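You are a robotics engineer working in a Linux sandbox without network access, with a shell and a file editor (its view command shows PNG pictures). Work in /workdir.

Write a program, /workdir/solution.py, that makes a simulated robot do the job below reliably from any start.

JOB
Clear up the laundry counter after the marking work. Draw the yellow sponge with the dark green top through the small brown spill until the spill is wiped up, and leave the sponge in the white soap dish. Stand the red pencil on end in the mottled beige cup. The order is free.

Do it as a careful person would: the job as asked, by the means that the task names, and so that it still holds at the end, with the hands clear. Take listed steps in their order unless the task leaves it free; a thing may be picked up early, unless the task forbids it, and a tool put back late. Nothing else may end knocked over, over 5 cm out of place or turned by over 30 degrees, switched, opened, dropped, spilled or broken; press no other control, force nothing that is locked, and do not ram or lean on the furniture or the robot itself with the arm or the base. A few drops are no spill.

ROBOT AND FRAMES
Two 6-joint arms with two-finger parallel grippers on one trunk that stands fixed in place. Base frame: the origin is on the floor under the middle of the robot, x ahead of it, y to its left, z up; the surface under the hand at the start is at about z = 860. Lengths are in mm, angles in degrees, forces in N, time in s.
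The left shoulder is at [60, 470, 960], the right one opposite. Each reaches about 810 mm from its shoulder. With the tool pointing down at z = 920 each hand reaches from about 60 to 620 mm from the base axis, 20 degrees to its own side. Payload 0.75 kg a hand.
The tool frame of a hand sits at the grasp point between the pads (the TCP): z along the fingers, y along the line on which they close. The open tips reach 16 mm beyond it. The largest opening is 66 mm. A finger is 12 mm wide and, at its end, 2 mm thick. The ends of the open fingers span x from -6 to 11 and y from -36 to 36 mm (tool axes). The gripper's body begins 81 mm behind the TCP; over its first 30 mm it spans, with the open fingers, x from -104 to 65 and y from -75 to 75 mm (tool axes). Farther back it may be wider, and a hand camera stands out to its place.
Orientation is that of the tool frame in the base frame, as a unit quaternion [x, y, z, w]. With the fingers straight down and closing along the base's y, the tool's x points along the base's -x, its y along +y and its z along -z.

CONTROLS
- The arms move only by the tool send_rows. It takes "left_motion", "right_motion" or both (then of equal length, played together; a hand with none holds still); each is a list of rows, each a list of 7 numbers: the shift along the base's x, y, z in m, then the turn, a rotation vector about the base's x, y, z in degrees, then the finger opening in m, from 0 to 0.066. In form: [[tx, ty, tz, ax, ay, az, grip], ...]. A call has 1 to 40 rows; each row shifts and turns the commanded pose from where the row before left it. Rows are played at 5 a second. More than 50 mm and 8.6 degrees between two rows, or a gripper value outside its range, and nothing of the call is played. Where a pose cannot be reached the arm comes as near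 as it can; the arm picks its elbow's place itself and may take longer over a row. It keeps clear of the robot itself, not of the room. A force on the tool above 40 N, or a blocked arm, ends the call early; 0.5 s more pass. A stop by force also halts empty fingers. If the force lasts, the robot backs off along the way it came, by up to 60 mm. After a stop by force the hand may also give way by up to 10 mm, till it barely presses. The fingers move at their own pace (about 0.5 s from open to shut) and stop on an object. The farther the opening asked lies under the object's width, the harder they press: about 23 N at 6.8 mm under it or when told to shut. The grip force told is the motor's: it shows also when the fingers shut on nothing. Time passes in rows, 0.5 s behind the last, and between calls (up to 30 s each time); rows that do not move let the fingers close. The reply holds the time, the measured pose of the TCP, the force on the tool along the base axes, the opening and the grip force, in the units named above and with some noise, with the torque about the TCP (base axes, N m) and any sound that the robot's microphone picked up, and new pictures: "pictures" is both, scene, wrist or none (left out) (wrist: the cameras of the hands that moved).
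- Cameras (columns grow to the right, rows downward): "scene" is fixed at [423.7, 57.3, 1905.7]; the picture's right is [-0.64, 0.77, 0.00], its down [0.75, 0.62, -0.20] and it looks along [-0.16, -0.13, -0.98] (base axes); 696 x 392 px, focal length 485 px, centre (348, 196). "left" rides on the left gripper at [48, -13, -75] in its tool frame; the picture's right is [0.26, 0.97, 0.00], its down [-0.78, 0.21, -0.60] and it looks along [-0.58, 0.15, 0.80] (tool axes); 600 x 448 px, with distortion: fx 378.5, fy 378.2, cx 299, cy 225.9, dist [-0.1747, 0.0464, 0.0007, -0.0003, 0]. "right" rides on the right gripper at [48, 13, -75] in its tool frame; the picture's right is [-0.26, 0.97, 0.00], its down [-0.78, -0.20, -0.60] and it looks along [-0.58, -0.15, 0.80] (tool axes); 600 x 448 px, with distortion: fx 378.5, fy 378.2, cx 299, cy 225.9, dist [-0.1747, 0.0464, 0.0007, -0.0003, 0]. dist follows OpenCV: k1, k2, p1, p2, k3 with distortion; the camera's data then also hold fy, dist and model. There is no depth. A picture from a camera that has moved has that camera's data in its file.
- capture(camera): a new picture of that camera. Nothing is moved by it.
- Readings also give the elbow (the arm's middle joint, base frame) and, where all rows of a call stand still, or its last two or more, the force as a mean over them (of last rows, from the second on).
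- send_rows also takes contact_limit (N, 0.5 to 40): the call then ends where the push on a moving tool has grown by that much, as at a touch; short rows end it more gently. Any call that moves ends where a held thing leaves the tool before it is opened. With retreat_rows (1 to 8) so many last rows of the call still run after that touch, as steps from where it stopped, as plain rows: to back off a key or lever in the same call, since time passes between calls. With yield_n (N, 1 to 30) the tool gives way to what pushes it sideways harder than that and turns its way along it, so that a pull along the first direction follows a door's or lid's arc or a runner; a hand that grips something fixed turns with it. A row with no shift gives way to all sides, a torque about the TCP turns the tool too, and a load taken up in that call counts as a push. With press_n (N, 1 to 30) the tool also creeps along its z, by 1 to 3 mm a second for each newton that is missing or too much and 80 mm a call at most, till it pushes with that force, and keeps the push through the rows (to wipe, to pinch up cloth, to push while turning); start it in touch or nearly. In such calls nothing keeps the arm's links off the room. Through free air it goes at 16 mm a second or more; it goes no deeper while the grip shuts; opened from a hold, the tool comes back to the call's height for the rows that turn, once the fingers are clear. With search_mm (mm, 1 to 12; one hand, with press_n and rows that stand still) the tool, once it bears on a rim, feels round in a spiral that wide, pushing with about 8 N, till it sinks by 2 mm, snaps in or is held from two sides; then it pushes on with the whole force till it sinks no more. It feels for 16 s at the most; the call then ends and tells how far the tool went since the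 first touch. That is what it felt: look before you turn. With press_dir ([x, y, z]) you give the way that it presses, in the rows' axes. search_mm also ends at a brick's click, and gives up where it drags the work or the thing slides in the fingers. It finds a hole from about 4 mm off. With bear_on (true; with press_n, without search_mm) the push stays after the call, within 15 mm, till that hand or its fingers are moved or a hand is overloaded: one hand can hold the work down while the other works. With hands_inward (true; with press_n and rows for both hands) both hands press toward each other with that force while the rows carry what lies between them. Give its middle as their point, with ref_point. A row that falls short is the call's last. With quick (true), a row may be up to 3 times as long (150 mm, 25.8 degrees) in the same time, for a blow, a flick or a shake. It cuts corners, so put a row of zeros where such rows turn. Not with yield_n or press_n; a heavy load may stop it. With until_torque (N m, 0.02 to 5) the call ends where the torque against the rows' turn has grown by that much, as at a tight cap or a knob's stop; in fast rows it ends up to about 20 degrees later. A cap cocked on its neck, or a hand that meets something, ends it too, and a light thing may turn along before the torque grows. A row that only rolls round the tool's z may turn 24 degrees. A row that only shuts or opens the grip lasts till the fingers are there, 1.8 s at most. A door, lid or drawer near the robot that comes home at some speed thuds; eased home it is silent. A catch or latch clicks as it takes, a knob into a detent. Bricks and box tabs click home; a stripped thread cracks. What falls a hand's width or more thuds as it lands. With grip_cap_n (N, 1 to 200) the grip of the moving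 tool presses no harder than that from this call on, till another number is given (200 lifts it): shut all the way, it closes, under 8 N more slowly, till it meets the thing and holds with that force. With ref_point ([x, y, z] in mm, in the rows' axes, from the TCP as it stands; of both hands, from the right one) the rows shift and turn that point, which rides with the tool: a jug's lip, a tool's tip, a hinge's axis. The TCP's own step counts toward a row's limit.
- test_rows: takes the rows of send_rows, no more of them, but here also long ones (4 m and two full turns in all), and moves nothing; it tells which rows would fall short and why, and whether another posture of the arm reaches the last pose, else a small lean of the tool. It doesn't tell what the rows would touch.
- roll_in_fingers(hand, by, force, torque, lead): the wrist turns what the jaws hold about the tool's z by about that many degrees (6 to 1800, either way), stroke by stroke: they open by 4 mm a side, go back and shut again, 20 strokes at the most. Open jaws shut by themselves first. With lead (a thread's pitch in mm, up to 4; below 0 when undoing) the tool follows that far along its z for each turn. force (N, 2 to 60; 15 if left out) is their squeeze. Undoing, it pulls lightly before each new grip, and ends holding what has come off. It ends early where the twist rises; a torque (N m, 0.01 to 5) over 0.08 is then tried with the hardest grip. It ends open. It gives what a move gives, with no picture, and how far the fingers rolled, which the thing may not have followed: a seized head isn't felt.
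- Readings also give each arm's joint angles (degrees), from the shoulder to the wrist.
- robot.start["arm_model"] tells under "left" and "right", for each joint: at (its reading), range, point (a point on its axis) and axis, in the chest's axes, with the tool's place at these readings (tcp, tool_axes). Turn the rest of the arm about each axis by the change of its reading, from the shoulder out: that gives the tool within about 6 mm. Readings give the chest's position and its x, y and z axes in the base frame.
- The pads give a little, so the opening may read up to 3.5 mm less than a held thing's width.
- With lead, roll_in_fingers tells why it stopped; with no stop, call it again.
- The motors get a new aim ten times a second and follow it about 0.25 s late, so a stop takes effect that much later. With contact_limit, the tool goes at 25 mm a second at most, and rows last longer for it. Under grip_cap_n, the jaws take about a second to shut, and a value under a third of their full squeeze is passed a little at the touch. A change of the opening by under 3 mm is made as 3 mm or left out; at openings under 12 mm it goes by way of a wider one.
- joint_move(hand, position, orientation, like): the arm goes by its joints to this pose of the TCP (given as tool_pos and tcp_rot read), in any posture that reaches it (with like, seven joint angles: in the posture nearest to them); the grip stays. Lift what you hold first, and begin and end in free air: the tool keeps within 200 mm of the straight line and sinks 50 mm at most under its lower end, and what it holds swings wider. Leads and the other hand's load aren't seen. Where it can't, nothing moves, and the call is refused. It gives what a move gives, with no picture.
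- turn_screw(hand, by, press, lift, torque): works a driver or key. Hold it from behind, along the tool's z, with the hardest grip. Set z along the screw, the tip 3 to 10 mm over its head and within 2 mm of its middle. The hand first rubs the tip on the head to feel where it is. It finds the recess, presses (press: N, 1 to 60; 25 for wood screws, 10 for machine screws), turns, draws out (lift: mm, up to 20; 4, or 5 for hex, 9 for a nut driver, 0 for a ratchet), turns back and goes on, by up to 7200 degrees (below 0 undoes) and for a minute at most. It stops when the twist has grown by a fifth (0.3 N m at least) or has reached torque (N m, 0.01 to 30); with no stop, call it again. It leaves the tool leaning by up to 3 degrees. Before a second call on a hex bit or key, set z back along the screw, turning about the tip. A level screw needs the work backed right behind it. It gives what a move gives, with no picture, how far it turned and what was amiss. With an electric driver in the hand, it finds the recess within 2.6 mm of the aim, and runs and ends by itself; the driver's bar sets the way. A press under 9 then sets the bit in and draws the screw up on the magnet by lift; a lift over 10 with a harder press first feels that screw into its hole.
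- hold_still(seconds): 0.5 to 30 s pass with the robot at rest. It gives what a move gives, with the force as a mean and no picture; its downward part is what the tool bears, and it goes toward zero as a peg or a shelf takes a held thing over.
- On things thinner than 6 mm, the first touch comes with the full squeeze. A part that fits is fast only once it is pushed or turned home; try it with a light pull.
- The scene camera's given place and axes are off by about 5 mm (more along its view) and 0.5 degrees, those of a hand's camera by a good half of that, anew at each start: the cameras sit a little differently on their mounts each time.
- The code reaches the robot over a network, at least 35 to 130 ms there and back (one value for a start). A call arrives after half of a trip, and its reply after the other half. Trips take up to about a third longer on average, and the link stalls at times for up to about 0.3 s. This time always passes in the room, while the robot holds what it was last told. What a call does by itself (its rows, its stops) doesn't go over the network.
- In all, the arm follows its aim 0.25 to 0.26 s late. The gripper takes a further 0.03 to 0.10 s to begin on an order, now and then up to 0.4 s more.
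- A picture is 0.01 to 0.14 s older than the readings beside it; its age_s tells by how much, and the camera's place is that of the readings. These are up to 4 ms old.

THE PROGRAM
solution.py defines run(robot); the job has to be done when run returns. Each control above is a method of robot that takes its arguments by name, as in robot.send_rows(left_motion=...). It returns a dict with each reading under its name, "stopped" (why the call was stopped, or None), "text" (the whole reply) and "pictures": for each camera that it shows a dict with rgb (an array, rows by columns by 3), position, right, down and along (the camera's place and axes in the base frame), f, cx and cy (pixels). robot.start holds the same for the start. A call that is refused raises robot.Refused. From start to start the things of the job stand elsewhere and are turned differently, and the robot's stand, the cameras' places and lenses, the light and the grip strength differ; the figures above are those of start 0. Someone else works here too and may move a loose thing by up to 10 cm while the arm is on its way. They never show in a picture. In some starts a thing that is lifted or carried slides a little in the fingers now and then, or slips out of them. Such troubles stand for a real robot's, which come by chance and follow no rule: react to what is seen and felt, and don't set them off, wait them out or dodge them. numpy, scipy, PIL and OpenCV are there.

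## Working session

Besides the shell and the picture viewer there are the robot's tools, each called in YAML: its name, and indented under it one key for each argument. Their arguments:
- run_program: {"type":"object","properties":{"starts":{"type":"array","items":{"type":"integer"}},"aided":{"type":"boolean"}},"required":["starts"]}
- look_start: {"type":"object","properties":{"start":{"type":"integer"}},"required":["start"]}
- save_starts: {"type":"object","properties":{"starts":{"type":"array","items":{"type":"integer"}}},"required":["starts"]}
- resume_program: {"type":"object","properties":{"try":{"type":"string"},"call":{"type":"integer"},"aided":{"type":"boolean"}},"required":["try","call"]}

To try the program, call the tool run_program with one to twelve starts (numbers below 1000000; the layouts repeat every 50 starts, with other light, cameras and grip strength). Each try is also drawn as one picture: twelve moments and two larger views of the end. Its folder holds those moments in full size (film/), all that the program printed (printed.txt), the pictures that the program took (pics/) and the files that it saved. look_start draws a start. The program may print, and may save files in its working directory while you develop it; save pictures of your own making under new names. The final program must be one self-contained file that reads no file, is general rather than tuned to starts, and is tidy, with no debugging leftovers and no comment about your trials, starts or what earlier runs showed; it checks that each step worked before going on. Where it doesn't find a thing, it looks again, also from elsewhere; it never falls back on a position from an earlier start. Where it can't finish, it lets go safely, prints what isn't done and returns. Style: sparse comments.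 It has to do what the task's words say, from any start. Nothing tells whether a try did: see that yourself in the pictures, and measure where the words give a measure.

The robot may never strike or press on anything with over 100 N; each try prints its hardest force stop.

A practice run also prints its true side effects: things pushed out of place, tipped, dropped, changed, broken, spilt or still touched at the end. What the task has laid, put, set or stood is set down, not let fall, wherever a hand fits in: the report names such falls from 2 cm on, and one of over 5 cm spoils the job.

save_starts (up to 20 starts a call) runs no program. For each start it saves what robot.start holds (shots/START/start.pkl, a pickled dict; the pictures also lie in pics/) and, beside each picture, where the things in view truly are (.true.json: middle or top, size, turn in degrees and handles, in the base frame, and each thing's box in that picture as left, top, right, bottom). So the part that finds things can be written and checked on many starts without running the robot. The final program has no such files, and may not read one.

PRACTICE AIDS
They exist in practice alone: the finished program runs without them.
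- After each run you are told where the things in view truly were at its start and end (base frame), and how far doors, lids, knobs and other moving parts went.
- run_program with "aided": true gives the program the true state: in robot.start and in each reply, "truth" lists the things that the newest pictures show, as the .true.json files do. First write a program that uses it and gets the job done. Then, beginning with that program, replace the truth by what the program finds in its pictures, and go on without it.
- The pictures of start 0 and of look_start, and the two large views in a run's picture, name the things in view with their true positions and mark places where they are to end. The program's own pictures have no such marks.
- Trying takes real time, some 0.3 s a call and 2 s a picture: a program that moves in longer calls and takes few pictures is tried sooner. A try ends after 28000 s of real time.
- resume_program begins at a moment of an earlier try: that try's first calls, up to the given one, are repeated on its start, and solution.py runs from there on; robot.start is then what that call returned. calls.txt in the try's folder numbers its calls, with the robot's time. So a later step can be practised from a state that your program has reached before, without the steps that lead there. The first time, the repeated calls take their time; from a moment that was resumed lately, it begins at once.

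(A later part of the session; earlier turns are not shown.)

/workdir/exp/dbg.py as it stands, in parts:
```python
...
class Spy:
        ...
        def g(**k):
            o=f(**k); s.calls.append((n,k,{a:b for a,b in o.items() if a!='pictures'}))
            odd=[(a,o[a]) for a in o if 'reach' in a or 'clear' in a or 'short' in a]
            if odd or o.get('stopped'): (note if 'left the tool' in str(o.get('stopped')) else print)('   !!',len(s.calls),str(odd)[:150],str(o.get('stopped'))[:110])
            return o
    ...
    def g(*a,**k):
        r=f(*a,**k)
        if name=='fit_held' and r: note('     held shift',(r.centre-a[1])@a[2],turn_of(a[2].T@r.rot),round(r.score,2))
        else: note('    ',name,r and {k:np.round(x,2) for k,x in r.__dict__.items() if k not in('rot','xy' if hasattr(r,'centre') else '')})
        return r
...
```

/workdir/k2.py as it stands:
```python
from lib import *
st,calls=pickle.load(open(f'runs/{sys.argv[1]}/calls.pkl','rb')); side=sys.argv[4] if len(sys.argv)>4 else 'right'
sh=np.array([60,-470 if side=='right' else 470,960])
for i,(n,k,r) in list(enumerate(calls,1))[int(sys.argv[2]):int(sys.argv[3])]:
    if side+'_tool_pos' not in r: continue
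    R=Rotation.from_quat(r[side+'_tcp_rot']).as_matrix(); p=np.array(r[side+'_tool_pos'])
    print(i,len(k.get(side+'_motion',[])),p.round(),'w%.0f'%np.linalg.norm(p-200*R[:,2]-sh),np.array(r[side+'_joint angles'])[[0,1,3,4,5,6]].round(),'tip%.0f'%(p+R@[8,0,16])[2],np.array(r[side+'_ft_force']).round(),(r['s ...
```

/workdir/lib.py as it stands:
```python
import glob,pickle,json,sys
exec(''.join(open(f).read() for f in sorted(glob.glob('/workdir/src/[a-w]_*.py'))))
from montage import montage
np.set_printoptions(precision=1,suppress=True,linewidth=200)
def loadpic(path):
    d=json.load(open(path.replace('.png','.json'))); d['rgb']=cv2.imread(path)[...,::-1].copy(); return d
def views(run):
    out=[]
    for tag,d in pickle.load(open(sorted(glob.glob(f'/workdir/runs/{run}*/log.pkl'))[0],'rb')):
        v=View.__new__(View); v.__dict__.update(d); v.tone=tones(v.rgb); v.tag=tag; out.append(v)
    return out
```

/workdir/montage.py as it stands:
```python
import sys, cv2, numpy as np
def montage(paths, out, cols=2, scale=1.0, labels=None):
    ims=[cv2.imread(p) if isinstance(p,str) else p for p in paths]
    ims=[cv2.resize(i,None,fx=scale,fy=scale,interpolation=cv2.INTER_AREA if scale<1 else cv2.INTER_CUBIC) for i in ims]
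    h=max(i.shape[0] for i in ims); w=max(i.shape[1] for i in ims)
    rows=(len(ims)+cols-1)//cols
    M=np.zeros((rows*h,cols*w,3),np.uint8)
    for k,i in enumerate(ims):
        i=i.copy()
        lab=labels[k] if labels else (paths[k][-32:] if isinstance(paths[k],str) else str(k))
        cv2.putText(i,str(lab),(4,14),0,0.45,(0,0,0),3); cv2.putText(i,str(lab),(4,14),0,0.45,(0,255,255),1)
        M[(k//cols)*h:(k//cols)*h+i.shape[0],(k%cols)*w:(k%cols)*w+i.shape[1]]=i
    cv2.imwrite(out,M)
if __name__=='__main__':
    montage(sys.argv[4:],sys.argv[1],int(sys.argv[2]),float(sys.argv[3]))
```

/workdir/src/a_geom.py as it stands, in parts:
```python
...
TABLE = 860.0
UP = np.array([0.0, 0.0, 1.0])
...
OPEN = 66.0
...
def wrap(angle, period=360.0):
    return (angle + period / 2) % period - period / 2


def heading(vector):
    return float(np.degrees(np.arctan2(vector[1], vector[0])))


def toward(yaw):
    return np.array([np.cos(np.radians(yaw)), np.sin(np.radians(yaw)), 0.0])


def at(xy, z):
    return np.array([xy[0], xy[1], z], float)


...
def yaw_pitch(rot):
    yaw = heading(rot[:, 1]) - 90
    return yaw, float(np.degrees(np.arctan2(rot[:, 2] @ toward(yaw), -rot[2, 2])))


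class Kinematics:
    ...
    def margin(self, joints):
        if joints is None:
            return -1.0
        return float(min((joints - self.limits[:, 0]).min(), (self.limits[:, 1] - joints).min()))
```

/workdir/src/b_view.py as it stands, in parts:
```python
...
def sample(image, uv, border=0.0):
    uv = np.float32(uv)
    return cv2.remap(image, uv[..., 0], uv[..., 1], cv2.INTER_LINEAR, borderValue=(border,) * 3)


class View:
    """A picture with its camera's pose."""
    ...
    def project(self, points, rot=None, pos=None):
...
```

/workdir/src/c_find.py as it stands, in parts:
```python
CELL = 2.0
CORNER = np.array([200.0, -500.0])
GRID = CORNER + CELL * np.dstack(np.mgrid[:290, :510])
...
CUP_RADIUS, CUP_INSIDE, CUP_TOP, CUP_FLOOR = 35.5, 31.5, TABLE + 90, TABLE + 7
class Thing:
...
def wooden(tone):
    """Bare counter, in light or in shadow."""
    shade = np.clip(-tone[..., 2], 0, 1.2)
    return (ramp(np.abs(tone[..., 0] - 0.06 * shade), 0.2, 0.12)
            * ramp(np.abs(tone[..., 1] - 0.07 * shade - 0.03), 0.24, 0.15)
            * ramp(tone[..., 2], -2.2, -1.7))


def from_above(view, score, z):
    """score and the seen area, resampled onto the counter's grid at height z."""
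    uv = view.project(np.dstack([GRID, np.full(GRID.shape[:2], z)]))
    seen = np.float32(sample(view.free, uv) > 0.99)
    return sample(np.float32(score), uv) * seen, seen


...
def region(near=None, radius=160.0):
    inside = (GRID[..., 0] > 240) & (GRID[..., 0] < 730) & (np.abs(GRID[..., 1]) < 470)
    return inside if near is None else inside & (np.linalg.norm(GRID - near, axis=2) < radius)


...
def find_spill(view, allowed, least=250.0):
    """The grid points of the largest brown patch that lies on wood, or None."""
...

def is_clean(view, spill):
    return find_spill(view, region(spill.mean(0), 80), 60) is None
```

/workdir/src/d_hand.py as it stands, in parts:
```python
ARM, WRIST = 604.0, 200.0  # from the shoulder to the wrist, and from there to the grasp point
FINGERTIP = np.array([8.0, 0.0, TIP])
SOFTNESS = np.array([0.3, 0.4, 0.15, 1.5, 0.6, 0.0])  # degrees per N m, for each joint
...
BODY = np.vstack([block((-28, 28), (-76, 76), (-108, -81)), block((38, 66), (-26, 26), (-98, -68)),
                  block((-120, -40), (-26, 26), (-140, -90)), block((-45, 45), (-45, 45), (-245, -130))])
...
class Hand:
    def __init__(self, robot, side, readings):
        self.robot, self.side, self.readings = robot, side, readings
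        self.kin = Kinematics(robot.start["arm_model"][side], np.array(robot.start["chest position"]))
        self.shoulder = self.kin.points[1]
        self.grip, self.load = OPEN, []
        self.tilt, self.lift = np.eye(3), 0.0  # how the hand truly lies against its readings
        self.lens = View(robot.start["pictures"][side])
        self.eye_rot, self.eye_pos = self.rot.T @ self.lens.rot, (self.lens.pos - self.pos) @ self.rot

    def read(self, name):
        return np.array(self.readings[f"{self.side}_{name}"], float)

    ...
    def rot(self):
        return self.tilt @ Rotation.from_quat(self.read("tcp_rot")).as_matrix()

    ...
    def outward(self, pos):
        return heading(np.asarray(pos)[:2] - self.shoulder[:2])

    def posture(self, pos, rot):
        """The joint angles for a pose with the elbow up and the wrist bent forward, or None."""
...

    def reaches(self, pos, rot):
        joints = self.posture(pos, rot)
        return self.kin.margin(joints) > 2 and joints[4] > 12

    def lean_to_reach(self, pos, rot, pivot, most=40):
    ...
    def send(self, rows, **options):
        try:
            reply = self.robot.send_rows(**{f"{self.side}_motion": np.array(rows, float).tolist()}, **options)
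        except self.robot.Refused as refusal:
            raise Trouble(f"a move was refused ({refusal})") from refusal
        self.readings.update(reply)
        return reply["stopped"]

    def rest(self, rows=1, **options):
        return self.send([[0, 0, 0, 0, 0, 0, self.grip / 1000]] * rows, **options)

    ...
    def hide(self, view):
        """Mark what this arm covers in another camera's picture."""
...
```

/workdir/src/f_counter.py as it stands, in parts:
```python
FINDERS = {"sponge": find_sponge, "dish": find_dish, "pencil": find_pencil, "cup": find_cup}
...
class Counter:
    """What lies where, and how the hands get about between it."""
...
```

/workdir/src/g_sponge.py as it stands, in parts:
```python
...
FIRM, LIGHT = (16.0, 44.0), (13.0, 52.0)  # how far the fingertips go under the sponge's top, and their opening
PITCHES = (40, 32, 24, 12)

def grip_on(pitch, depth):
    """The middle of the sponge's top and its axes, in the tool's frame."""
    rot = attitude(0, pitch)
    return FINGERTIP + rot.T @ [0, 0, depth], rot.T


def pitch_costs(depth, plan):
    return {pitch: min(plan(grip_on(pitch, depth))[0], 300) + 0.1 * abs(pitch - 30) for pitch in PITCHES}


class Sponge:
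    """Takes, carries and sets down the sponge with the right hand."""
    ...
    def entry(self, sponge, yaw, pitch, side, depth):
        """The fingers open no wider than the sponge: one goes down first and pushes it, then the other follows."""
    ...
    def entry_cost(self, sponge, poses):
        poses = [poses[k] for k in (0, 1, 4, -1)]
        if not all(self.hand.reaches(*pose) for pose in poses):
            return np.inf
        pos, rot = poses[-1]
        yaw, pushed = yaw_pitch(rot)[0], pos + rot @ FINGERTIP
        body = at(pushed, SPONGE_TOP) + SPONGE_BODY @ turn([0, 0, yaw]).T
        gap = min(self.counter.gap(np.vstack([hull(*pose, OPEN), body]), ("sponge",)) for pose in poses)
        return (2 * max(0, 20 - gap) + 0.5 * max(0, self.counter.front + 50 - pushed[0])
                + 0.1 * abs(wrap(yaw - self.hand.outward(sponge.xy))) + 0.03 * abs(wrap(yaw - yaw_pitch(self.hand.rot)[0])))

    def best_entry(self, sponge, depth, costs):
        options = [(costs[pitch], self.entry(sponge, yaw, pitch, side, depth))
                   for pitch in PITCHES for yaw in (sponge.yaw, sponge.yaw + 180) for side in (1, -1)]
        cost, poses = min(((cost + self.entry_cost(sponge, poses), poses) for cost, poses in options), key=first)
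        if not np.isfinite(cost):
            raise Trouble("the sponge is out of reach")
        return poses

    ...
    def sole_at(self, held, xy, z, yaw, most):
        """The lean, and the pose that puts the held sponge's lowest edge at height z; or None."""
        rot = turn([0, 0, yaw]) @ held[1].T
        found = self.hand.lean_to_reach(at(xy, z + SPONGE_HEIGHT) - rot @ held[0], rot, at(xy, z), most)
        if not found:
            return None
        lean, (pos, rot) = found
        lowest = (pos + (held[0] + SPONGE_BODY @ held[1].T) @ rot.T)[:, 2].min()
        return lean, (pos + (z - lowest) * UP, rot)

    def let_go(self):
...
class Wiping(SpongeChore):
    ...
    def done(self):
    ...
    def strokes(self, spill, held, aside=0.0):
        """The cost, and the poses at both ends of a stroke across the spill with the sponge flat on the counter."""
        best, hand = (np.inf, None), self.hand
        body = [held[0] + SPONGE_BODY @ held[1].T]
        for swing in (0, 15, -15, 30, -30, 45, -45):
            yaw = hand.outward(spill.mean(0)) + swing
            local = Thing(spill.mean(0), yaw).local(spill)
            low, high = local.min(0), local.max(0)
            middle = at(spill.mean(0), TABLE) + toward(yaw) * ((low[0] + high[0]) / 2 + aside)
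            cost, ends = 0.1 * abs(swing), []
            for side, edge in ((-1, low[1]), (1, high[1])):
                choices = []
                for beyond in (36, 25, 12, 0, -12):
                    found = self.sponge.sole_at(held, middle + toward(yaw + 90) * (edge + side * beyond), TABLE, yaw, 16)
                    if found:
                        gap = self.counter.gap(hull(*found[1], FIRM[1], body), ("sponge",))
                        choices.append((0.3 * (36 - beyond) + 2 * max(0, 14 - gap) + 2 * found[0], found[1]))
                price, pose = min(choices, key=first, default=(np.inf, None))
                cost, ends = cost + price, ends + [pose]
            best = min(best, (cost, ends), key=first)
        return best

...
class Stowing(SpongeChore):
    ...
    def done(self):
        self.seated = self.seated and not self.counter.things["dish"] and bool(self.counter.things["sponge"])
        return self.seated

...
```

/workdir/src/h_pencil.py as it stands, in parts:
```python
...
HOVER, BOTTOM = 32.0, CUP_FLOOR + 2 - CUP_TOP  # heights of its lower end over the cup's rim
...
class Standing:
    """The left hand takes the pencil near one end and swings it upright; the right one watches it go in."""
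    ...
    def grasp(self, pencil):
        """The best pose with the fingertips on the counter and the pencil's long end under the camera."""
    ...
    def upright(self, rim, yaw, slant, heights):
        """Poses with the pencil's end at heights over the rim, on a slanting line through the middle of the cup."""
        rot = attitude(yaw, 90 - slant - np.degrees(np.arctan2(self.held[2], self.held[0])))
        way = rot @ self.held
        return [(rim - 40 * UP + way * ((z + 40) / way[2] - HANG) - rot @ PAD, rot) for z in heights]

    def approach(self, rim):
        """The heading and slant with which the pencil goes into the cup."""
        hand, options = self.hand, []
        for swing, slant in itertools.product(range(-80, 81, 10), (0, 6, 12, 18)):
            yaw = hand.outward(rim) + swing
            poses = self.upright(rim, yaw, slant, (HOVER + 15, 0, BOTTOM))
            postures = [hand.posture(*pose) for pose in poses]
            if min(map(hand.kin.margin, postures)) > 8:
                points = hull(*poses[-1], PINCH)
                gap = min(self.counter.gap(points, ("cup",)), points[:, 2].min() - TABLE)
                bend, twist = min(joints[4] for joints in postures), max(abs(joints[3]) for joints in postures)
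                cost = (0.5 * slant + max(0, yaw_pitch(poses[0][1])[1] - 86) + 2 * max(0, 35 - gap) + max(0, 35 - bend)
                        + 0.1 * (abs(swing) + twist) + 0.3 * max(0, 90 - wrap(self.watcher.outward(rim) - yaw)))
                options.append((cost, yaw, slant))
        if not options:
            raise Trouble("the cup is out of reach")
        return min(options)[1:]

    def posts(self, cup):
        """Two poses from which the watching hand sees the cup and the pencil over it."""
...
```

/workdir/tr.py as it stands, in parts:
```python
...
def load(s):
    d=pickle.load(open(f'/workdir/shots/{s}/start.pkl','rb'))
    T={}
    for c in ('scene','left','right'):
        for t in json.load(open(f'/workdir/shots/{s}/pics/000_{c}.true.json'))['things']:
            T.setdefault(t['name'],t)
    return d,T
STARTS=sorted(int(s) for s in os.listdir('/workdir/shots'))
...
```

```bash
cd /workdir && cat > s1.py <<'E'
from lib import *
ims=[];L=[]
for a in sys.argv[1:]:
    vs=[v for v in views(a) if v.tag=='scene']
    sp=find_spill(vs[0],region()); c=sp.mean(0); print(a,c,len(sp)*4)
    uv=vs[0].project(at(c,TABLE)).astype(int)
    for k,v in enumerate(vs):
        im=v.rgb[uv[1]-35:uv[1]+35,uv[0]-35:uv[0]+35,::-1]
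        ims.append(cv2.resize(im,None,fx=4,fy=4,interpolation=cv2.INTER_NEAREST)); L.append(f'{a} {k}')
        t=sample(v.tone,v.project(np.c_[sp,np.full(len(sp),TABLE)])[None])[0]
        print('  ',k,np.percentile(t,[10,50,90],axis=0).T.round(2).tolist())
montage(ims,'tmp/m.png',4,1,L)
E
python3 s1.py 021_start24 021_start9
```

```text
021_start24 [530.  25.] 2152
   0 [[0.47, 0.59, 0.66], [0.7, 0.88, 1.13], [-1.32, -1.22, -1.01]]
   1 [[0.06, 0.39, 0.5], [0.06, 0.65, 0.84], [-1.06, -0.84, -0.08]]
021_start9 [469.3  74.1] 2192
   0 [[0.45, 0.55, 0.6], [0.68, 0.77, 0.86], [-1.22, -1.13, -1.0]]
   1 [[-0.05, -0.03, -0.01], [-0.08, -0.04, 0.01], [0.05, 0.11, 0.18]]
   2 [[-0.05, -0.03, -0.01], [-0.08, -0.04, 0.01], [0.05, 0.12, 0.18]]
   3 [[-0.05, -0.03, -0.01], [-0.08, -0.04, 0.01], [0.05, 0.12, 0.18]]
```

View /workdir/tmp/m.png

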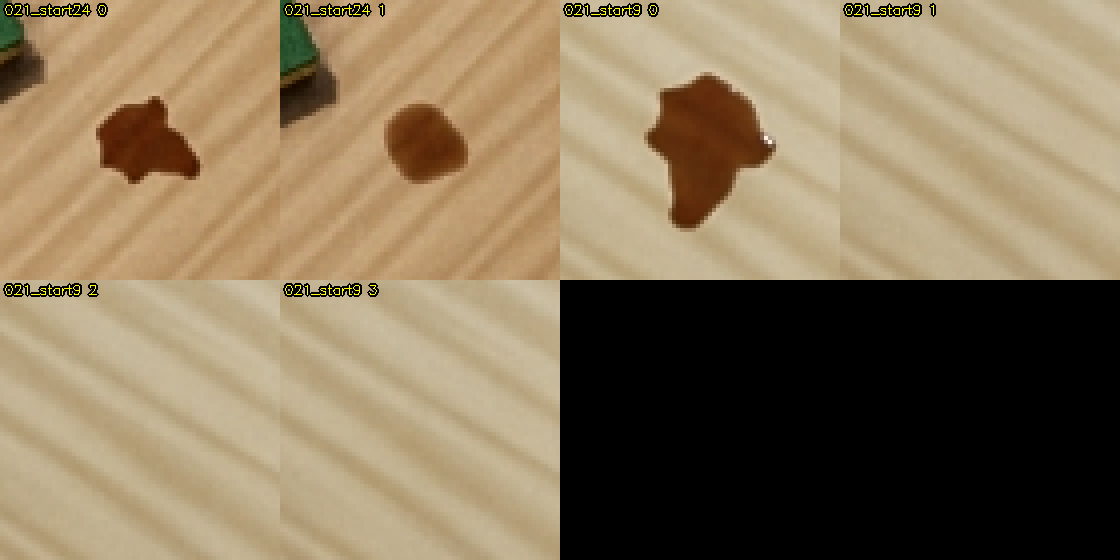

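```bash
cd /workdir && cat > s2.py <<'E'
from lib import *
from tr import *
def stain(view,c):
    t=view.tone
    s,seen=from_above(view,t[...,0]+t[...,1]+0.13*np.minimum(t[...,2],0),TABLE)
    d=np.linalg.norm(GRID-c,axis=2)
    s=cv2.GaussianBlur(s,(0,0),2.5)
    return s[d<40].max()-np.median(s[(d<70)&(d>40)])
out=[]
for s in STARTS:
    d,T=load(s); v=View(d['pictures']['scene'])
    wood,seen=from_above(v,wooden(v.tone),TABLE)
    dist=ndimage.distance_transform_edt(wood>0.5)*CELL
    ok=np.argwhere((dist>44)&(GRID[...,0]>380)&(GRID[...,0]<620)&(np.abs(GRID[...,1])<300))
    if not len(ok): continue
    r=[stain(v,GRID[tuple(ok[k])]) for k in np.random.RandomState(0).choice(len(ok),12)]
    out.append((s,round(max(r),2),round(np.median(r),2)))
print([(a,float(b),float(c)) for a,b,c in out])
for a in ('021_start24','021_start9'):
    vs=[v for v in views(a) if v.tag=='scene']; c=find_spill(vs[0],region()).mean(0)
    print([round(float(stain(v,c)),2) for v in vs])
E
python3 s2.py
```

```text
[(0, 0.10000000149011612, 0.03999999910593033), (1, 0.15000000596046448, 0.07999999821186066), (2, 0.11999999731779099, 0.07000000029802322), (3, 0.1599999964237213, 0.07000000029802322), (4, 0.18000000715255737, 0.07000000029802322), (5, 0.10999999940395355, 0.07999999821186066), (6, 0.07999999821186066, 0.05999999865889549), (7, 0.09000000357627869, 0.05000000074505806), (8, 0.10000000149011612, 0.05000000074505806), (9, 0.15000000596046448, 0.07999999821186066), (10, 0.11999999731779099, 0.05000000074505806), (11, 0.11999999731779099, 0.05000000074505806), (12, 0.10000000149011612, 0.05999999865889549), (13, 0.12999999523162842, 0.05999999865889549), (14, 0.07000000029802322, 0.05000000074505806), (15, 0.09000000357627869, 0.05999999865889549), (16, 0.07000000029802322, 0.05999999865889549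), (17, 0.14000000059604645, 0.07000000029802322), (18, 0.10000000149011612, 0.05999999865889549), (19, 0.12999999523162842, 0.05999999865889549), (20, 0.11999999731779099, 0.05999999865889549), (21, 0.12999999523162842, 0.09000000357627869), (22, 0.14000000059604645, 0.05999999865889549), (23, 0.10999999940395355, 0.05999999865889549), (24, 0.10000000149011612, 0.07000000029802322), (25, 0.10000000149011612, 0.07000000029802322), (26, 0.11999999731779099, 0.07000000029802322), (27, 0.11999999731779099, 0.05999999865889549), (28, 0.12999999523162842, 0.07000000029802322), (29, 0.10000000149011612, 0.05000000074505806), (30, 0.12999999523162842, 0.07999999821186066), (31, 0.10000000149011612, 0.07000000029802322), (32, 0.18000000715255737, 0.05000000074505806), (33, 0.10999999940395355, 0.05999999865889549), (34, 0.17000000178813934, 0.07999999821186066), (35, 0.12999999523162842, 0.07000000029802322), (36, 0.07000000029802322, 0.05000000074505806), (37, 0.07000000029802322, 0.05000000074505806), (38, 0.17000000178813934, 0.05999999865889549), (39, 0.09000000357627869, 0.05000000074505806)]
[1.42, 1.22]
[1.31, 0.07, 0.07, 0.08]
```

```bash
cd /workdir && cat > s3.py <<'E'
from lib import *
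from tr import *
R=[]
for s in STARTS:
    d,T=load(s); v=View(d['pictures']['scene'])
    sp=find_spill(v,region()); sh=np.array(d['arm_model']['right']['point'][1])[:2]+d['chest position'][:2]
    r=np.linalg.norm(sp-sh,axis=1)
    f=lambda n: np.linalg.norm(np.array(T[n]['centre'][:2])-sh)
    shl=np.array(d['arm_model']['left']['point'][1])[:2]+d['chest position'][:2]
    R.append((s,sp.mean(0)[0],sp.mean(0)[1],r.min(),r.max(),np.linalg.norm(sp.mean(0)-shl),f('sponge'),f('soap dish'),d['chest position'][2]))
R=np.array(R); print(np.int32(R[np.argsort(R[:,4])]))
E
python3 s3.py; cat q2.py; python3 q2.py | tail -20
```

```text
[[  0 484 -81 546 609 696 341 591 960]
 [ 12 475 -26 577 640 647 457 546 960]
 [ 33 476 -26 578 643 647 408 608 959]
 [ 18 480 -27 581 643 651 429 493 959]
 [ 31 479 -18 587 647 643 478 496 959]
 [ 20 485 -21 588 650 650 428 622 960]
 [  8 478  10 608 669 621 582 583 960]
 [ 17 467  21 608 672 605 393 556 960]
 [ 21 478  16 614 673 617 560 465 960]
 [ 14 480  15 614 674 619 476 550 960]
 [ 19 480  15 612 675 619 519 557 959]
 [ 29 480  19 615 675 616 405 635 960]
 [ 15 472  26 618 676 605 493 594 960]
 [ 13 482  21 618 679 616 461 483 960]
 [ 27 483  19 617 679 617 425 573 959]
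 [ 10 485  18 618 680 620 463 560 959]
 [ 35 543 -41 616 681 703 498 614 960]
 [ 38 479  25 620 681 611 442 573 960]
 [ 28 535 -30 616 681 690 529 613 959]
 [  4 487  20 621 683 619 471 622 960]
 [  3 484  25 624 685 614 496 531 960]
 [  6 475  69 659 703 577 479 571 960]
 [ 30 471  64 644 706 577 485 535 960]
 [ 26 483  58 647 709 590 633 438 959]
 [ 11 530  16 646 710 653 601 587 960]
 [  2 486  61 653 711 590 455 605 959]
 [ 39 529  22 653 712 648 514 605 959]
 [  9 469  74 651 713 569 463 620 959]
 [ 22 484  65 654 715 586 456 603 960]
 [ 24 530  24 653 715 647 555 691 960]
 [  5 538  21 656 718 656 582 532 960]
 [ 36 483  72 660 719 581 516 468 960]
 [ 34 480  75 659 719 576 546 636 959]
 [ 23 487  68 658 719 587 463 563 960]
 [  1 526  34 658 720 637 511 608 959]
 [ 25 480  75 658 720 576 609 644 959]
 [ 32 520  60 673 733 615 475 622 960]
 [ 37 526  71 684 747 613 508 662 960]
 [ 16 530  71 688 750 616 525 637 960]
 [  7 539  66 690 751 626 553 635 960]]
from lib import *
import os,collections
B=collections.defaultdict(list); S=[]
for run in sorted(os.listdir('runs')):
    if not os.path.exists(f'runs/{run}/calls.pkl'): continue
    st,calls=pickle.load(open(f'runs/{run}/calls.pkl','rb'))
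    for n,k,r in calls:
        for side in('left','right'):
            if side+'_motion' in k:
                R=Rotation.from_quat(r[side+'_tcp_rot']).as_matrix(); p=np.array(r[side+'_tool_pos'])
                w=np.linalg.norm(p-200*R[:,2]-[60,-470 if side=='right' else 470,960]); f=np.linalg.norm(r[side+'_ft_force'])
                stop='passed its limit' in str(r['stopped']); B[int(w//10)*10].append((f,stop,run))
for w in sorted(B):
    if w>=470:
        f=np.array([b[0] for b in B[w]]); print(w,len(f),len({b[2] for b in B[w]}),np.percentile(f,[50,90,100]),'stops',sum(b[1] for b in B[w]),sorted({b[2] for b in B[w] if b[1]}))
470 153 32 [16.3 19.  21.8] stops 0 []
480 109 27 [15.1 18.9 24.1] stops 0 []
490 40 15 [10.1 18.  22.6] stops 0 []
500 40 8 [14.6 20.8 23.4] stops 0 []
510 32 6 [ 9.  18.4 20.6] stops 0 []
520 36 6 [ 8.9 24.7 25.8] stops 0 []
530 29 7 [ 8.8 24.2 28.6] stops 0 []
540 65 14 [18.6 26.7 29.1] stops 0 []
550 129 17 [10.4 28.  30. ] stops 0 []
560 31 12 [25.3 29.4 30.3] stops 0 []
570 103 16 [23.2 31.5 38.7] stops 0 []
580 171 23 [19.6 34.9 39.3] stops 20 ['016_start24', '021_start24', '021_start9']
590 88 19 [22.9 33.3 37.3] stops 6 ['016_start24', '021_start24']
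```

```bash
cd /workdir && python3 - <<'E'
import re
def sub(f,a,b):
    s=open(f).read(); assert s.count(a)==1,(f,a,s.count(a)); open(f,'w').write(s.replace(a,b))
sub('src/c_find.py','''def is_clean(view, spill):
    return find_spill(view, region(spill.mean(0), 80), 60) is None
''','''def is_clean(view, spill):
    """Whether bare wood shows where the spill was, no browner than round about."""
    tone, middle = view.tone, spill.mean(0)
    stain = from_above(view, tone[..., 0] + tone[..., 1] + 0.13 * np.minimum(tone[..., 2], 0), TABLE)[0]
    wood = from_above(view, wooden(tone), TABLE)[0] > 0.5
    cells = tuple(np.int32((spill - CORNER) / CELL).T)
    return (wood[cells].mean() > 0.95 and find_spill(view, region(middle, 110), 60) is None
            and cv2.GaussianBlur(stain, (0, 0), 2.5)[cells].max() < np.median(stain[region(middle, 80) & wood]) + 0.22)
''')
sub('src/d_hand.py','''FINGERTIP = np.array''','''STRETCH = 568.0  # in a straighter arm the joints' friction alone reads as an overload
FINGERTIP = np.array''')
sub('src/d_hand.py','''        joints = self.posture(pos, rot)
        return self.kin.margin(joints) > 2 and joints[4] > 12
''','''        if np.linalg.norm(pos - WRIST * rot[:, 2] - self.shoulder) > STRETCH:
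            return False
        joints = self.posture(pos, rot)
        return self.kin.margin(joints) > 2 and joints[4] > 12
''')
sub('src/g_sponge.py','PITCHES = (40, 32, 24, 12)','PITCHES = (48, 40, 32, 24, 12)')
sub('src/g_sponge.py','''        return lean, (pos + (z - lowest) * UP, rot)
''','''        pos = pos + (z - lowest) * UP
        return (lean, (pos, rot)) if (pos + BODY @ rot.T)[:, 2].min() > TABLE + 12 else None
''')
sub('src/h_pencil.py','''            postures = [hand.posture(*pose) for pose in poses]
            if min(map(hand.kin.margin, postures)) > 8:
''','''            postures = [hand.posture(*pose) for pose in poses]
            if min(map(hand.kin.margin, postures)) > 8 and all(hand.reaches(*pose) for pose in poses):
''')
E
cat > p1.py <<'E'
from lib import *
from tr import *
import time
class R:
    def __init__(s,d): s.start=d
def w(h,p): return np.linalg.norm(p[0]-200*p[1][:,2]-h.shoulder)
def one(s):
    d,T=load(s); C=Counter(R(d)); v=View(d['pictures']['scene']); C.left.hide(v); C.right.hide(v)
    C.view=v; v.free[:]=1
    N={'sponge':'sponge','dish':'soap dish','pencil':'eye pencil','cup':'brush cup'}
    C.things={n:f(v,region()) or Thing(T[N[n]]['centre'],T[N[n]]['yaw']) for n,f in FINDERS.items()}
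    C.front=280 if T['sponge']['centre'][0]<340 or True else 330
    S=Sponge(C); W=Wiping(S); W.done(); t=time.time()
    costs=pitch_costs(FIRM[0],lambda held:W.strokes(W.spill,held))
    e=S.best_entry(C.things['sponge'],FIRM[0],costs); p=round(yaw_pitch(e[-1][1])[1])
    o=f"{s:2d} wipe p{p} "
    for a in(-7,7):
        c,ends=W.strokes(W.spill,grip_on(p,FIRM[0]),a)
        o+=f"c{c:.0f} "+(' '.join(f"{yaw_pitch(q[1])[1]:.0f}/{w(C.right,q):.0f}" for q in ends) if ends else 'NONE')+' '
    St=Stowing(S); costs=pitch_costs(LIGHT[0],lambda held:St.pose(C.things['dish'],held))
    e=S.best_entry(C.things['sponge'],LIGHT[0],costs); p=round(yaw_pitch(e[-1][1])[1])
    c,q=St.pose(C.things['dish'],grip_on(p,LIGHT[0]))
    o+=f"| dish p{p} c{c:.0f} {yaw_pitch(q[1])[1]:.0f}/{w(C.right,q):.0f} "
    P=Standing(C); g=P.grasp(C.things['pencil']); o+=f"| pen {yaw_pitch(g[1])[1]:.0f} roll{np.degrees(np.arcsin(g[1][2,1])):.0f} {w(C.left,g):.0f} "
    P.held=-toward(yaw_pitch(g[1])[0])@g[1]; rim=at(C.things['cup'].xy,CUP_TOP); y,sl=P.approach(rim)
    pose=P.upright(rim,y,sl,[HOVER])[0]
    C.left.readings['left_tool_pos']=pose[0]; C.left.readings['left_tcp_rot']=Rotation.from_matrix(pose[1]).as_quat()
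    try: po=P.posts(C.things['cup']); o+=f"sl{sl} posts "+' '.join(f"{np.linalg.norm(q[0]-rim):.0f}/{yaw_pitch(q[1])[1]:.0f}" for q in po)
    except Trouble as e: o+=str(e)
    return o+f' t{time.time()-t:.1f}'
if __name__=='__main__':
    import multiprocessing as mp
    with mp.Pool(4) as P:
        for o in P.imap(one,STARTS): print(o)
E
nproc; python3 p1.py
```

```text
2
 0 wipe p32 c0 32/478 32/479 c0 32/492 32/492 | dish p24 c15 25/566 | pen 2 roll-1 568 sl6 posts 221/30 224/22 t1.7
 1 wipe p48 c20 48/535 48/565 c17 48/564 48/534 | dish p24 c19 26/567 | pen -15 roll0 440 sl0 posts 218/38 218/38 t1.4
 2 wipe p40 c0 40/553 40/553 c0 40/566 40/567 | dish p32 c1 32/555 | pen 0 roll0 472 sl6 posts 338/38 318/38 t1.6
 3 wipe p40 c2 40/550 40/509 c2 40/562 40/522 | dish p32 c1 32/487 | pen 9 roll-2 569 sl12 posts 220/30 220/30 t1.1
 4 wipe p32 c0 32/551 32/551 c0 32/565 32/565 | dish p24 c23 26/568 | pen 0 roll0 537 sl6 posts 221/30 221/30 t1.4
 5 wipe p40 c0 40/558 40/558 c16 44/558 44/558 | dish p32 c1 32/484 | pen 0 roll0 507 sl6 posts 237/38 237/38 t1.1
 6 wipe p48 c5 48/517 48/553 c19 48/540 48/540 | dish p32 c2 32/567 | pen -15 roll0 563 sl0 posts 277/38 277/38 t1.7multiprocessing.pool.RemoteTraceback: 
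"""
Traceback (most recent call last):
  File "/workdir/p1.py", line 15, in one
    e=S.best_entry(C.things['sponge'],FIRM[0],costs); p=round(yaw_pitch(e[-1][1])[1])
  File "<string>", line 1114, in best_entry
lib.Trouble: the sponge is out of reach
"""

The above exception was the direct cause of the following exception:

Traceback (most recent call last):
  File "/workdir/p1.py", line 34, in <module>
    for o in P.imap(one,STARTS): print(o)
             ~~~~~~^^^^^^^^^^^^
lib.Trouble: the sponge is out of reach
```

```bash
cd /workdir && cat > p2.py <<'E'
from lib import *
from tr import *
from p1 import R,w
for s in STARTS:
    d,T=load(s); C=Counter(R(d)); v=View(d['pictures']['scene']); S=Sponge(C); h=C.right
    c=np.array(T['sponge']['corners'])[:,:2]; e=max((c[1]-c[0],c[2]-c[1]),key=np.linalg.norm); sp=Thing(T['sponge']['centre'],heading(e))
    o=[]
    for p in PITCHES:
        o.append(int(min(max(w(h,q) for q in S.entry(sp,y,p,side,16)) for y in(sp.yaw,sp.yaw+180) for side in(1,-1))))
    if max(o)>545: print(s,sp.xy,int(np.linalg.norm(sp.xy-h.shoulder[:2])),'rel yaw',int(wrap(sp.yaw-h.outward(sp.xy),180)),o)
E
python3 p2.py; python3 k2.py 021_start9 20 36; python3 k2.py 021_start24 22 36
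```

```text
5 [410.  -4.] 582 rel yaw 13 [443, 467, 494, 522, 565]
7 [403. -36.] 553 rel yaw -86 [581, 580, 579, 578, 579]
8 [ 511. -101.] 582 rel yaw 33 [475, 494, 516, 539, 574]
11 [523. -86.] 601 rel yaw -29 [486, 506, 529, 553, 591]
21 [470. -88.] 560 rel yaw -51 [494, 507, 521, 537, 563]
25 [496. -44.] 609 rel yaw 50 [540, 553, 568, 584, 611]
26 [530. -45.] 633 rel yaw -26 [511, 532, 556, 581, 620]
34 [361. -14.] 546 rel yaw 71 [534, 538, 544, 551, 563]
21 2 [ 384. -147.  917.] w385 [ 53.  10. 112. -33.  34.  61.] tip899 [ -1.  -1. -10.] 
22 1 [ 384. -147.  918.] w386 [ 53.  10. 112. -32.  34.  61.] tip900 [ -0.  -0. -11.] 
23 10 [524.  37. 910.] w583 [ 46.  52.  43.   9.  50. -11.] tip893 [-25. -24.  -2.] 
24 1 [530.  39. 912.] w583 [ 45.  52.  43.   9.  48. -11.] tip895 [16. 17.  1.] 
25 1 [528.  35. 901.] w579 [ 45.  52.  45.   9.  47. -12.] tip884 [26. 29. -0.] 
26 1 [526.  36. 901.] w579 [ 46.  52.  45.   9.  47. -11.] tip884 [ 2.  2. -9.] 
27 26 [526.  40. 911.] w588 [ 46.  54.  39.   8.  52. -10.] tip893 [-25. -26.  -4.] in row 26 (r
28 2 [526.  40. 924.] w585 [ 46.  52.  41.   8.  50. -10.] tip906 [-3. -5.  2.] in row 2 (ri
29 1 [526.  40. 924.] w585 [ 46.  52.  41.   8.  50. -10.] tip906 [-7. -7.  2.] 
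30 1 [535.  45. 925.] w583 [46. 52. 42.  7. 46. -9.] tip907 [6. 5. 7.] 
31 1 [535.  45. 908.] w581 [46. 52. 44.  7. 43. -8.] tip891 [6. 5. 6.] 
32 25 [493.  77. 899.] w587 [51. 55. 40.  2. 49. -1.] tip881 [ 6. 10.  2.] in row 8 (ri
33 2 [493.  77. 913.] w585 [51. 53. 41.  2. 48. -1.] tip896 [-22. -28.  -5.] in row 2 (ri
34 1 [493.  77. 913.] w585 [51. 53. 41.  2. 48. -1.] tip895 [-23. -26.  -3.] 
35 11 [ 388. -139.  940.] w396 [ 53.   9. 110. -30.  36.  58.] tip922 [10. 14. -2.] 
36 6 [ 387. -146.  893.] w380 [ 52.  13. 114. -34.  30.  62.] tip876 [0. 3. 8.] 
23 1 [397. -17. 914.] w484 [ 50.  27.  85.  16.  40. -32.] tip896 [ -1.  -0. -10.] 
24 7 [565. -17. 912.] w595 [41. 56. 33.  5. 62. -8.] tip894 [-28. -23.  -4.] 
25 1 [570. -17. 902.] w595 [40. 57. 33.  5. 61. -9.] tip884 [-8. -5.  3.] 
26 26 [567. -14. 893.] w592 [41. 57. 35.  5. 59. -8.] tip875 [3. 2. 1.] in row 3 (ri
27 2 [569. -12. 920.] w589 [41. 53. 38.  5. 56. -8.] tip903 [-15. -14.  -1.] in row 2 (ri
28 1 [568. -12. 919.] w589 [41. 53. 38.  5. 56. -8.] tip901 [-19. -16.  -1.] 
29 1 [577.  -8. 919.] w597 [40. 57. 31.  6. 59. -9.] tip901 [-28. -23.  -4.] 
30 1 [580.  -7. 909.] w595 [ 40.  57.  33.   7.  56. -10.] tip891 [9. 8. 3.] in row 1 (ri
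31 1 [579.  -8. 908.] w594 [ 40.  57.  33.   7.  56. -10.] tip890 [24. 19. -1.] 
32 1 [578.  -9. 903.] w593 [ 40.  56.  35.   7.  55. -10.] tip886 [17. 14.  4.] in row 1 (ri
33 25 [561.   7. 898.] w592 [42. 56. 36.  5. 54. -7.] tip880 [7. 6. 2.] in row 5 (ri
34 2 [561.   7. 916.] w588 [42. 53. 39.  6. 52. -8.] tip898 [-26. -25.  -3.] in row 2 (ri
35 1 [561.   7. 916.] w588 [42. 53. 39.  6. 52. -8.] tip899 [-26. -22.  -3.] 
36 7 [400. -13. 930.] w499 [ 49.  28.  80.  18.  46. -31.] tip912 [15. 17. -2.] 
```

```bash
cd /workdir && python3 - <<'E'
def sub(f,a,b):
    s=open(f).read(); assert s.count(a)==1,(f,a,s.count(a)); open(f,'w').write(s.replace(a,b))
sub('src/d_hand.py','''STRETCH = 568.0  # in a straighter arm the joints' friction alone reads as an overload
''','''STRETCH = 575.0  # in a straighter arm the joints' friction alone may read as an overload
''')
sub('src/d_hand.py','''    def reaches(self, pos, rot):
        if np.linalg.norm(pos - WRIST * rot[:, 2] - self.shoulder) > STRETCH:
            return False
''','''    def stretch(self, pos, rot):
        return np.linalg.norm(pos - WRIST * rot[:, 2] - self.shoulder)

    def reaches(self, pos, rot, extra=0.0):
        if self.stretch(pos, rot) > self.most_stretch + extra:
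            return False
''')
sub('src/d_hand.py','''        self.grip, self.load = OPEN, []
''','''        self.grip, self.load, self.most_stretch = OPEN, [], STRETCH
''')
sub('src/d_hand.py','''        self.readings.update(reply)
        return reply["stopped"]
''','''        self.readings.update(reply)
        if "passed its limit" in (reply["stopped"] or "") and self.stretch(self.pos, self.rot) > STRETCH - 20:
            self.most_stretch = max(self.most_stretch - 6, STRETCH - 24)
        return reply["stopped"]
''')
sub('src/g_sponge.py','''        if not all(self.hand.reaches(*pose) for pose in poses):
            return np.inf
''','''        if not all(self.hand.reaches(*pose, extra=18) for pose in poses):
            return np.inf
''')
sub('src/g_sponge.py','''        return (2 * max(0, 20 - gap) + 0.5 * max(0, self.counter.front + 50 - pushed[0])
''','''        stretch = max(self.hand.stretch(*pose) for pose in poses)
        return (2 * max(0, 20 - gap) + 0.5 * max(0, self.counter.front + 50 - pushed[0]) + 2 * max(0, stretch - 565)
''')
sub('src/g_sponge.py','''                        choices.append((0.3 * (36 - beyond) + 2 * max(0, 14 - gap) + 2 * found[0], found[1]))
''','''                        price = 0.3 * (36 - beyond) + 2 * max(0, 14 - gap) + 2 * found[0]
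                        choices.append((price + 0.2 * max(0, hand.stretch(*found[1]) - 555), found[1]))
''')
sub('p1.py','''o+=f"| dish p{p} c{c:.0f} {yaw_pitch(q[1])[1]:.0f}/{w(C.right,q):.0f} "''','''o+=f"| dish p{p} c{c:.0f} {yaw_pitch(q[1])[1]:.0f} r{np.degrees(np.arcsin(q[1][2,1])):.0f}/{w(C.right,q):.0f} "''')
E
sed -i 's/mp.Pool(4)/mp.Pool(2)/' p1.py; python3 p1.py
```

```text
 0 wipe p32 c0 32/478 32/479 c0 32/492 32/492 | dish p32 c15 33 r12/570 | pen 0 roll0 571 sl6 posts 224/22 224/22 t0.7
 1 wipe p48 c21 48/535 48/560 c13 48/574 48/534 | dish p32 c19 34 r16/570 | pen -15 roll0 440 sl0 posts 218/38 218/38 t0.6
 2 wipe p48 c0 48/528 48/528 c0 48/542 48/542 | dish p32 c1 32 r0/555 | pen 0 roll0 472 sl6 posts 338/38 318/38 t0.9
 3 wipe p40 c2 40/550 40/509 c3 40/562 40/522 | dish p32 c1 32 r0/487 | pen 9 roll-2 569 sl12 posts 220/30 220/30 t0.7
 4 wipe p40 c0 40/524 40/524 c0 40/537 40/538 | dish p32 c23 35 r-20/573 | pen 0 roll0 537 sl6 posts 221/30 221/30 t0.7
 5 wipe p48 c0 48/533 48/533 c0 48/546 48/547 | dish p32 c1 32 r0/484 | pen 0 roll0 507 sl6 posts 217/38 217/38 t0.5
 6 wipe p48 c5 48/517 48/553 c19 48/540 48/540 | dish p32 c2 32 r0/567 | pen -15 roll0 563 sl0 posts 277/38 257/38 t0.7
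 7 wipe p48 c4 48/566 48/566 c29 52/574 48/563 | dish p32 c1 32 r0/570 | pen 0 roll0 443 sl6 posts 217/38 217/38 t0.5
 8 wipe p48 c3 48/554 48/469 c20 48/498 48/563 | dish p32 c0 32 r0/487 | pen 0 roll-1 571 sl6 posts 223/22 223/22 t0.6
 9 wipe p48 c0 48/528 48/528 c0 48/542 48/542 | dish p32 c1 32 r0/536 | pen 0 roll0 522 sl6 posts 221/30 224/22 t0.6
10 wipe p32 c12 32/535 32/565 c12 32/562 32/560 | dish p32 c2 32 r0/564 | pen 4 roll1 563 sl6 posts 221/30 221/30 t0.6
11 wipe p40 c0 40/549 40/549 c3 40/563 40/563 | dish p32 c1 32 r0/534 | pen -15 roll-12 392 sl0 posts 218/38 221/30 t0.5
12 wipe p32 c2 32/496 32/535 c2 32/509 32/548 | dish p32 c1 32 r0/468 | pen 0 roll0 561 sl6 posts 220/30 220/30 t0.7
13 wipe p40 c2 40/508 40/549 c0 40/534 40/534 | dish p32 c2 32 r0/461 | pen 0 roll0 567 sl6 posts 217/38 217/38 t0.6
14 wipe p32 c10 32/565 32/526 c8 32/573 32/539 | dish p32 c2 32 r0/503 | pen 0 roll0 429 sl6 posts 221/30 221/30 t0.6
15 wipe p40 c2 40/543 40/502 c12 40/555 40/515 | dish p32 c2 32 r0/555 | pen 0 roll0 553 sl6 posts 221/30 221/30 t0.7
16 wipe p48 c6 48/564 48/564 c27 52/564 52/566 | dish p48 c6 50 r3/568 | pen 0 roll0 555 sl6 posts 357/38 337/38 t0.5
17 wipe p32 c0 32/539 32/540 c0 32/553 32/553 | dish p32 c1 32 r0/456 | pen 0 roll0 485 sl6 posts 218/38 218/38 t0.6
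18 wipe p32 c2 32/534 32/494 c2 32/546 32/508 | dish p32 c1 32 r0/418 | pen 0 roll0 492 sl6 posts 224/22 224/22 t0.6
19 wipe p32 c0 32/543 32/543 c1 32/556 32/557 | dish p32 c0 32 r0/461 | pen 0 roll0 551 sl6 posts 218/38 221/30 t0.6
20 wipe p32 c0 32/519 32/519 c0 32/532 32/533 | dish p32 c1 32 r0/557 | pen 0 roll0 469 sl6 posts 218/38 218/38 t0.7
21 wipe p32 c0 32/543 32/543 c1 32/556 32/557 | dish p32 c1 32 r0/377 | pen 0 roll0 498 sl6 posts 237/38 217/38 t0.6
22 wipe p48 c6 48/518 48/555 c7 48/544 48/542 | dish p48 c2 48 r0/569 | pen 0 roll0 452 sl6 posts 218/38 218/38 t0.6
23 wipe p48 c0 48/534 48/535 c0 48/548 48/549 | dish p32 c2 32 r0/531 | pen 0 roll0 440 sl6 posts 218/38 218/38 t0.6
24 wipe p48 c0 48/530 48/531 c0 48/544 48/544 | dish p48 c18 58 r13/573 | pen 0 roll0 503 sl6 posts 218/38 218/38 t0.5
25 wipe p48 c6 48/523 48/561 c3 48/549 48/548 | dish p48 c6 50 r-3/568 | pen 0 roll0 537 sl6 posts 218/38 218/38 t0.5
26 wipe p40 c0 40/549 40/550 c3 40/563 40/563 | dish p32 c0 32 r0/343 | pen 0 roll0 485 sl6 posts 237/38 237/38 t0.5
27 wipe p32 c0 32/547 32/548 c2 32/561 32/561 | dish p32 c1 32 r0/494 | pen 0 roll0 488 sl6 posts 218/38 218/38 t0.6
28 wipe p32 c0 32/548 32/548 c3 32/562 32/562 | dish p40 c2 40 r0/570 | pen 7 roll-1 572 sl12 posts 237/38 217/38 t0.6
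29 wipe p40 c2 40/542 40/500 c2 40/554 40/513 | dish p40 c10 43 r-7/574 | pen 5 roll-1 571 sl12 posts 217/38 221/30 t0.6
30 wipe p40 c0 40/546 40/547 c2 40/560 40/560 | dish p32 c2 32 r0/487 | pen 0 roll0 558 sl6 posts 221/30 221/30 t0.5
31 wipe p32 c0 32/517 32/518 c0 32/531 32/531 | dish p32 c2 32 r0/486 | pen 0 roll0 433 sl6 posts 221/30 224/22 t0.6
32 wipe p48 c2 48/549 48/549 c5 48/563 48/563 | dish p32 c1 32 r0/540 | pen 0 roll0 529 sl6 posts 237/38 237/38 t0.5
33 wipe p32 c2 32/533 32/492 c2 32/545 32/506 | dish p32 c0 32 r0/512 | pen 0 roll0 514 sl6 posts 224/22 224/22 t0.6
34 wipe p48 c3 48/534 48/535 c3 48/548 48/549 | dish p32 c0 32 r0/544 | pen 0 roll0 419 sl6 posts 257/38 238/38 t0.5
35 wipe p32 c22 32/539 32/563 c23 32/558 32/558 | dish p32 c1 32 r0/529 | pen 0 roll0 568 sl6 posts 221/30 221/30 t0.5
36 wipe p40 c2 40/560 40/560 c8 40/574 40/574 | dish p32 c2 32 r0/434 | pen 0 roll0 488 sl6 posts 217/38 221/30 t0.5
37 wipe p48 c2 48/561 48/561 c11 48/575 48/574 | dish p40 c1 40 r0/574 | pen 0 roll0 486 sl6 posts 238/38 238/38 t0.5
38 wipe p32 c0 32/550 32/550 c3 32/563 32/564 | dish p32 c2 32 r0/543 | pen 0 roll0 495 sl6 posts 218/38 221/30 t0.6
39 wipe p48 c0 48/528 48/529 c0 48/542 48/543 | dish p32 c1 32 r0/522 | pen 0 roll0 516 sl6 posts 257/38 257/38 t0.5
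```

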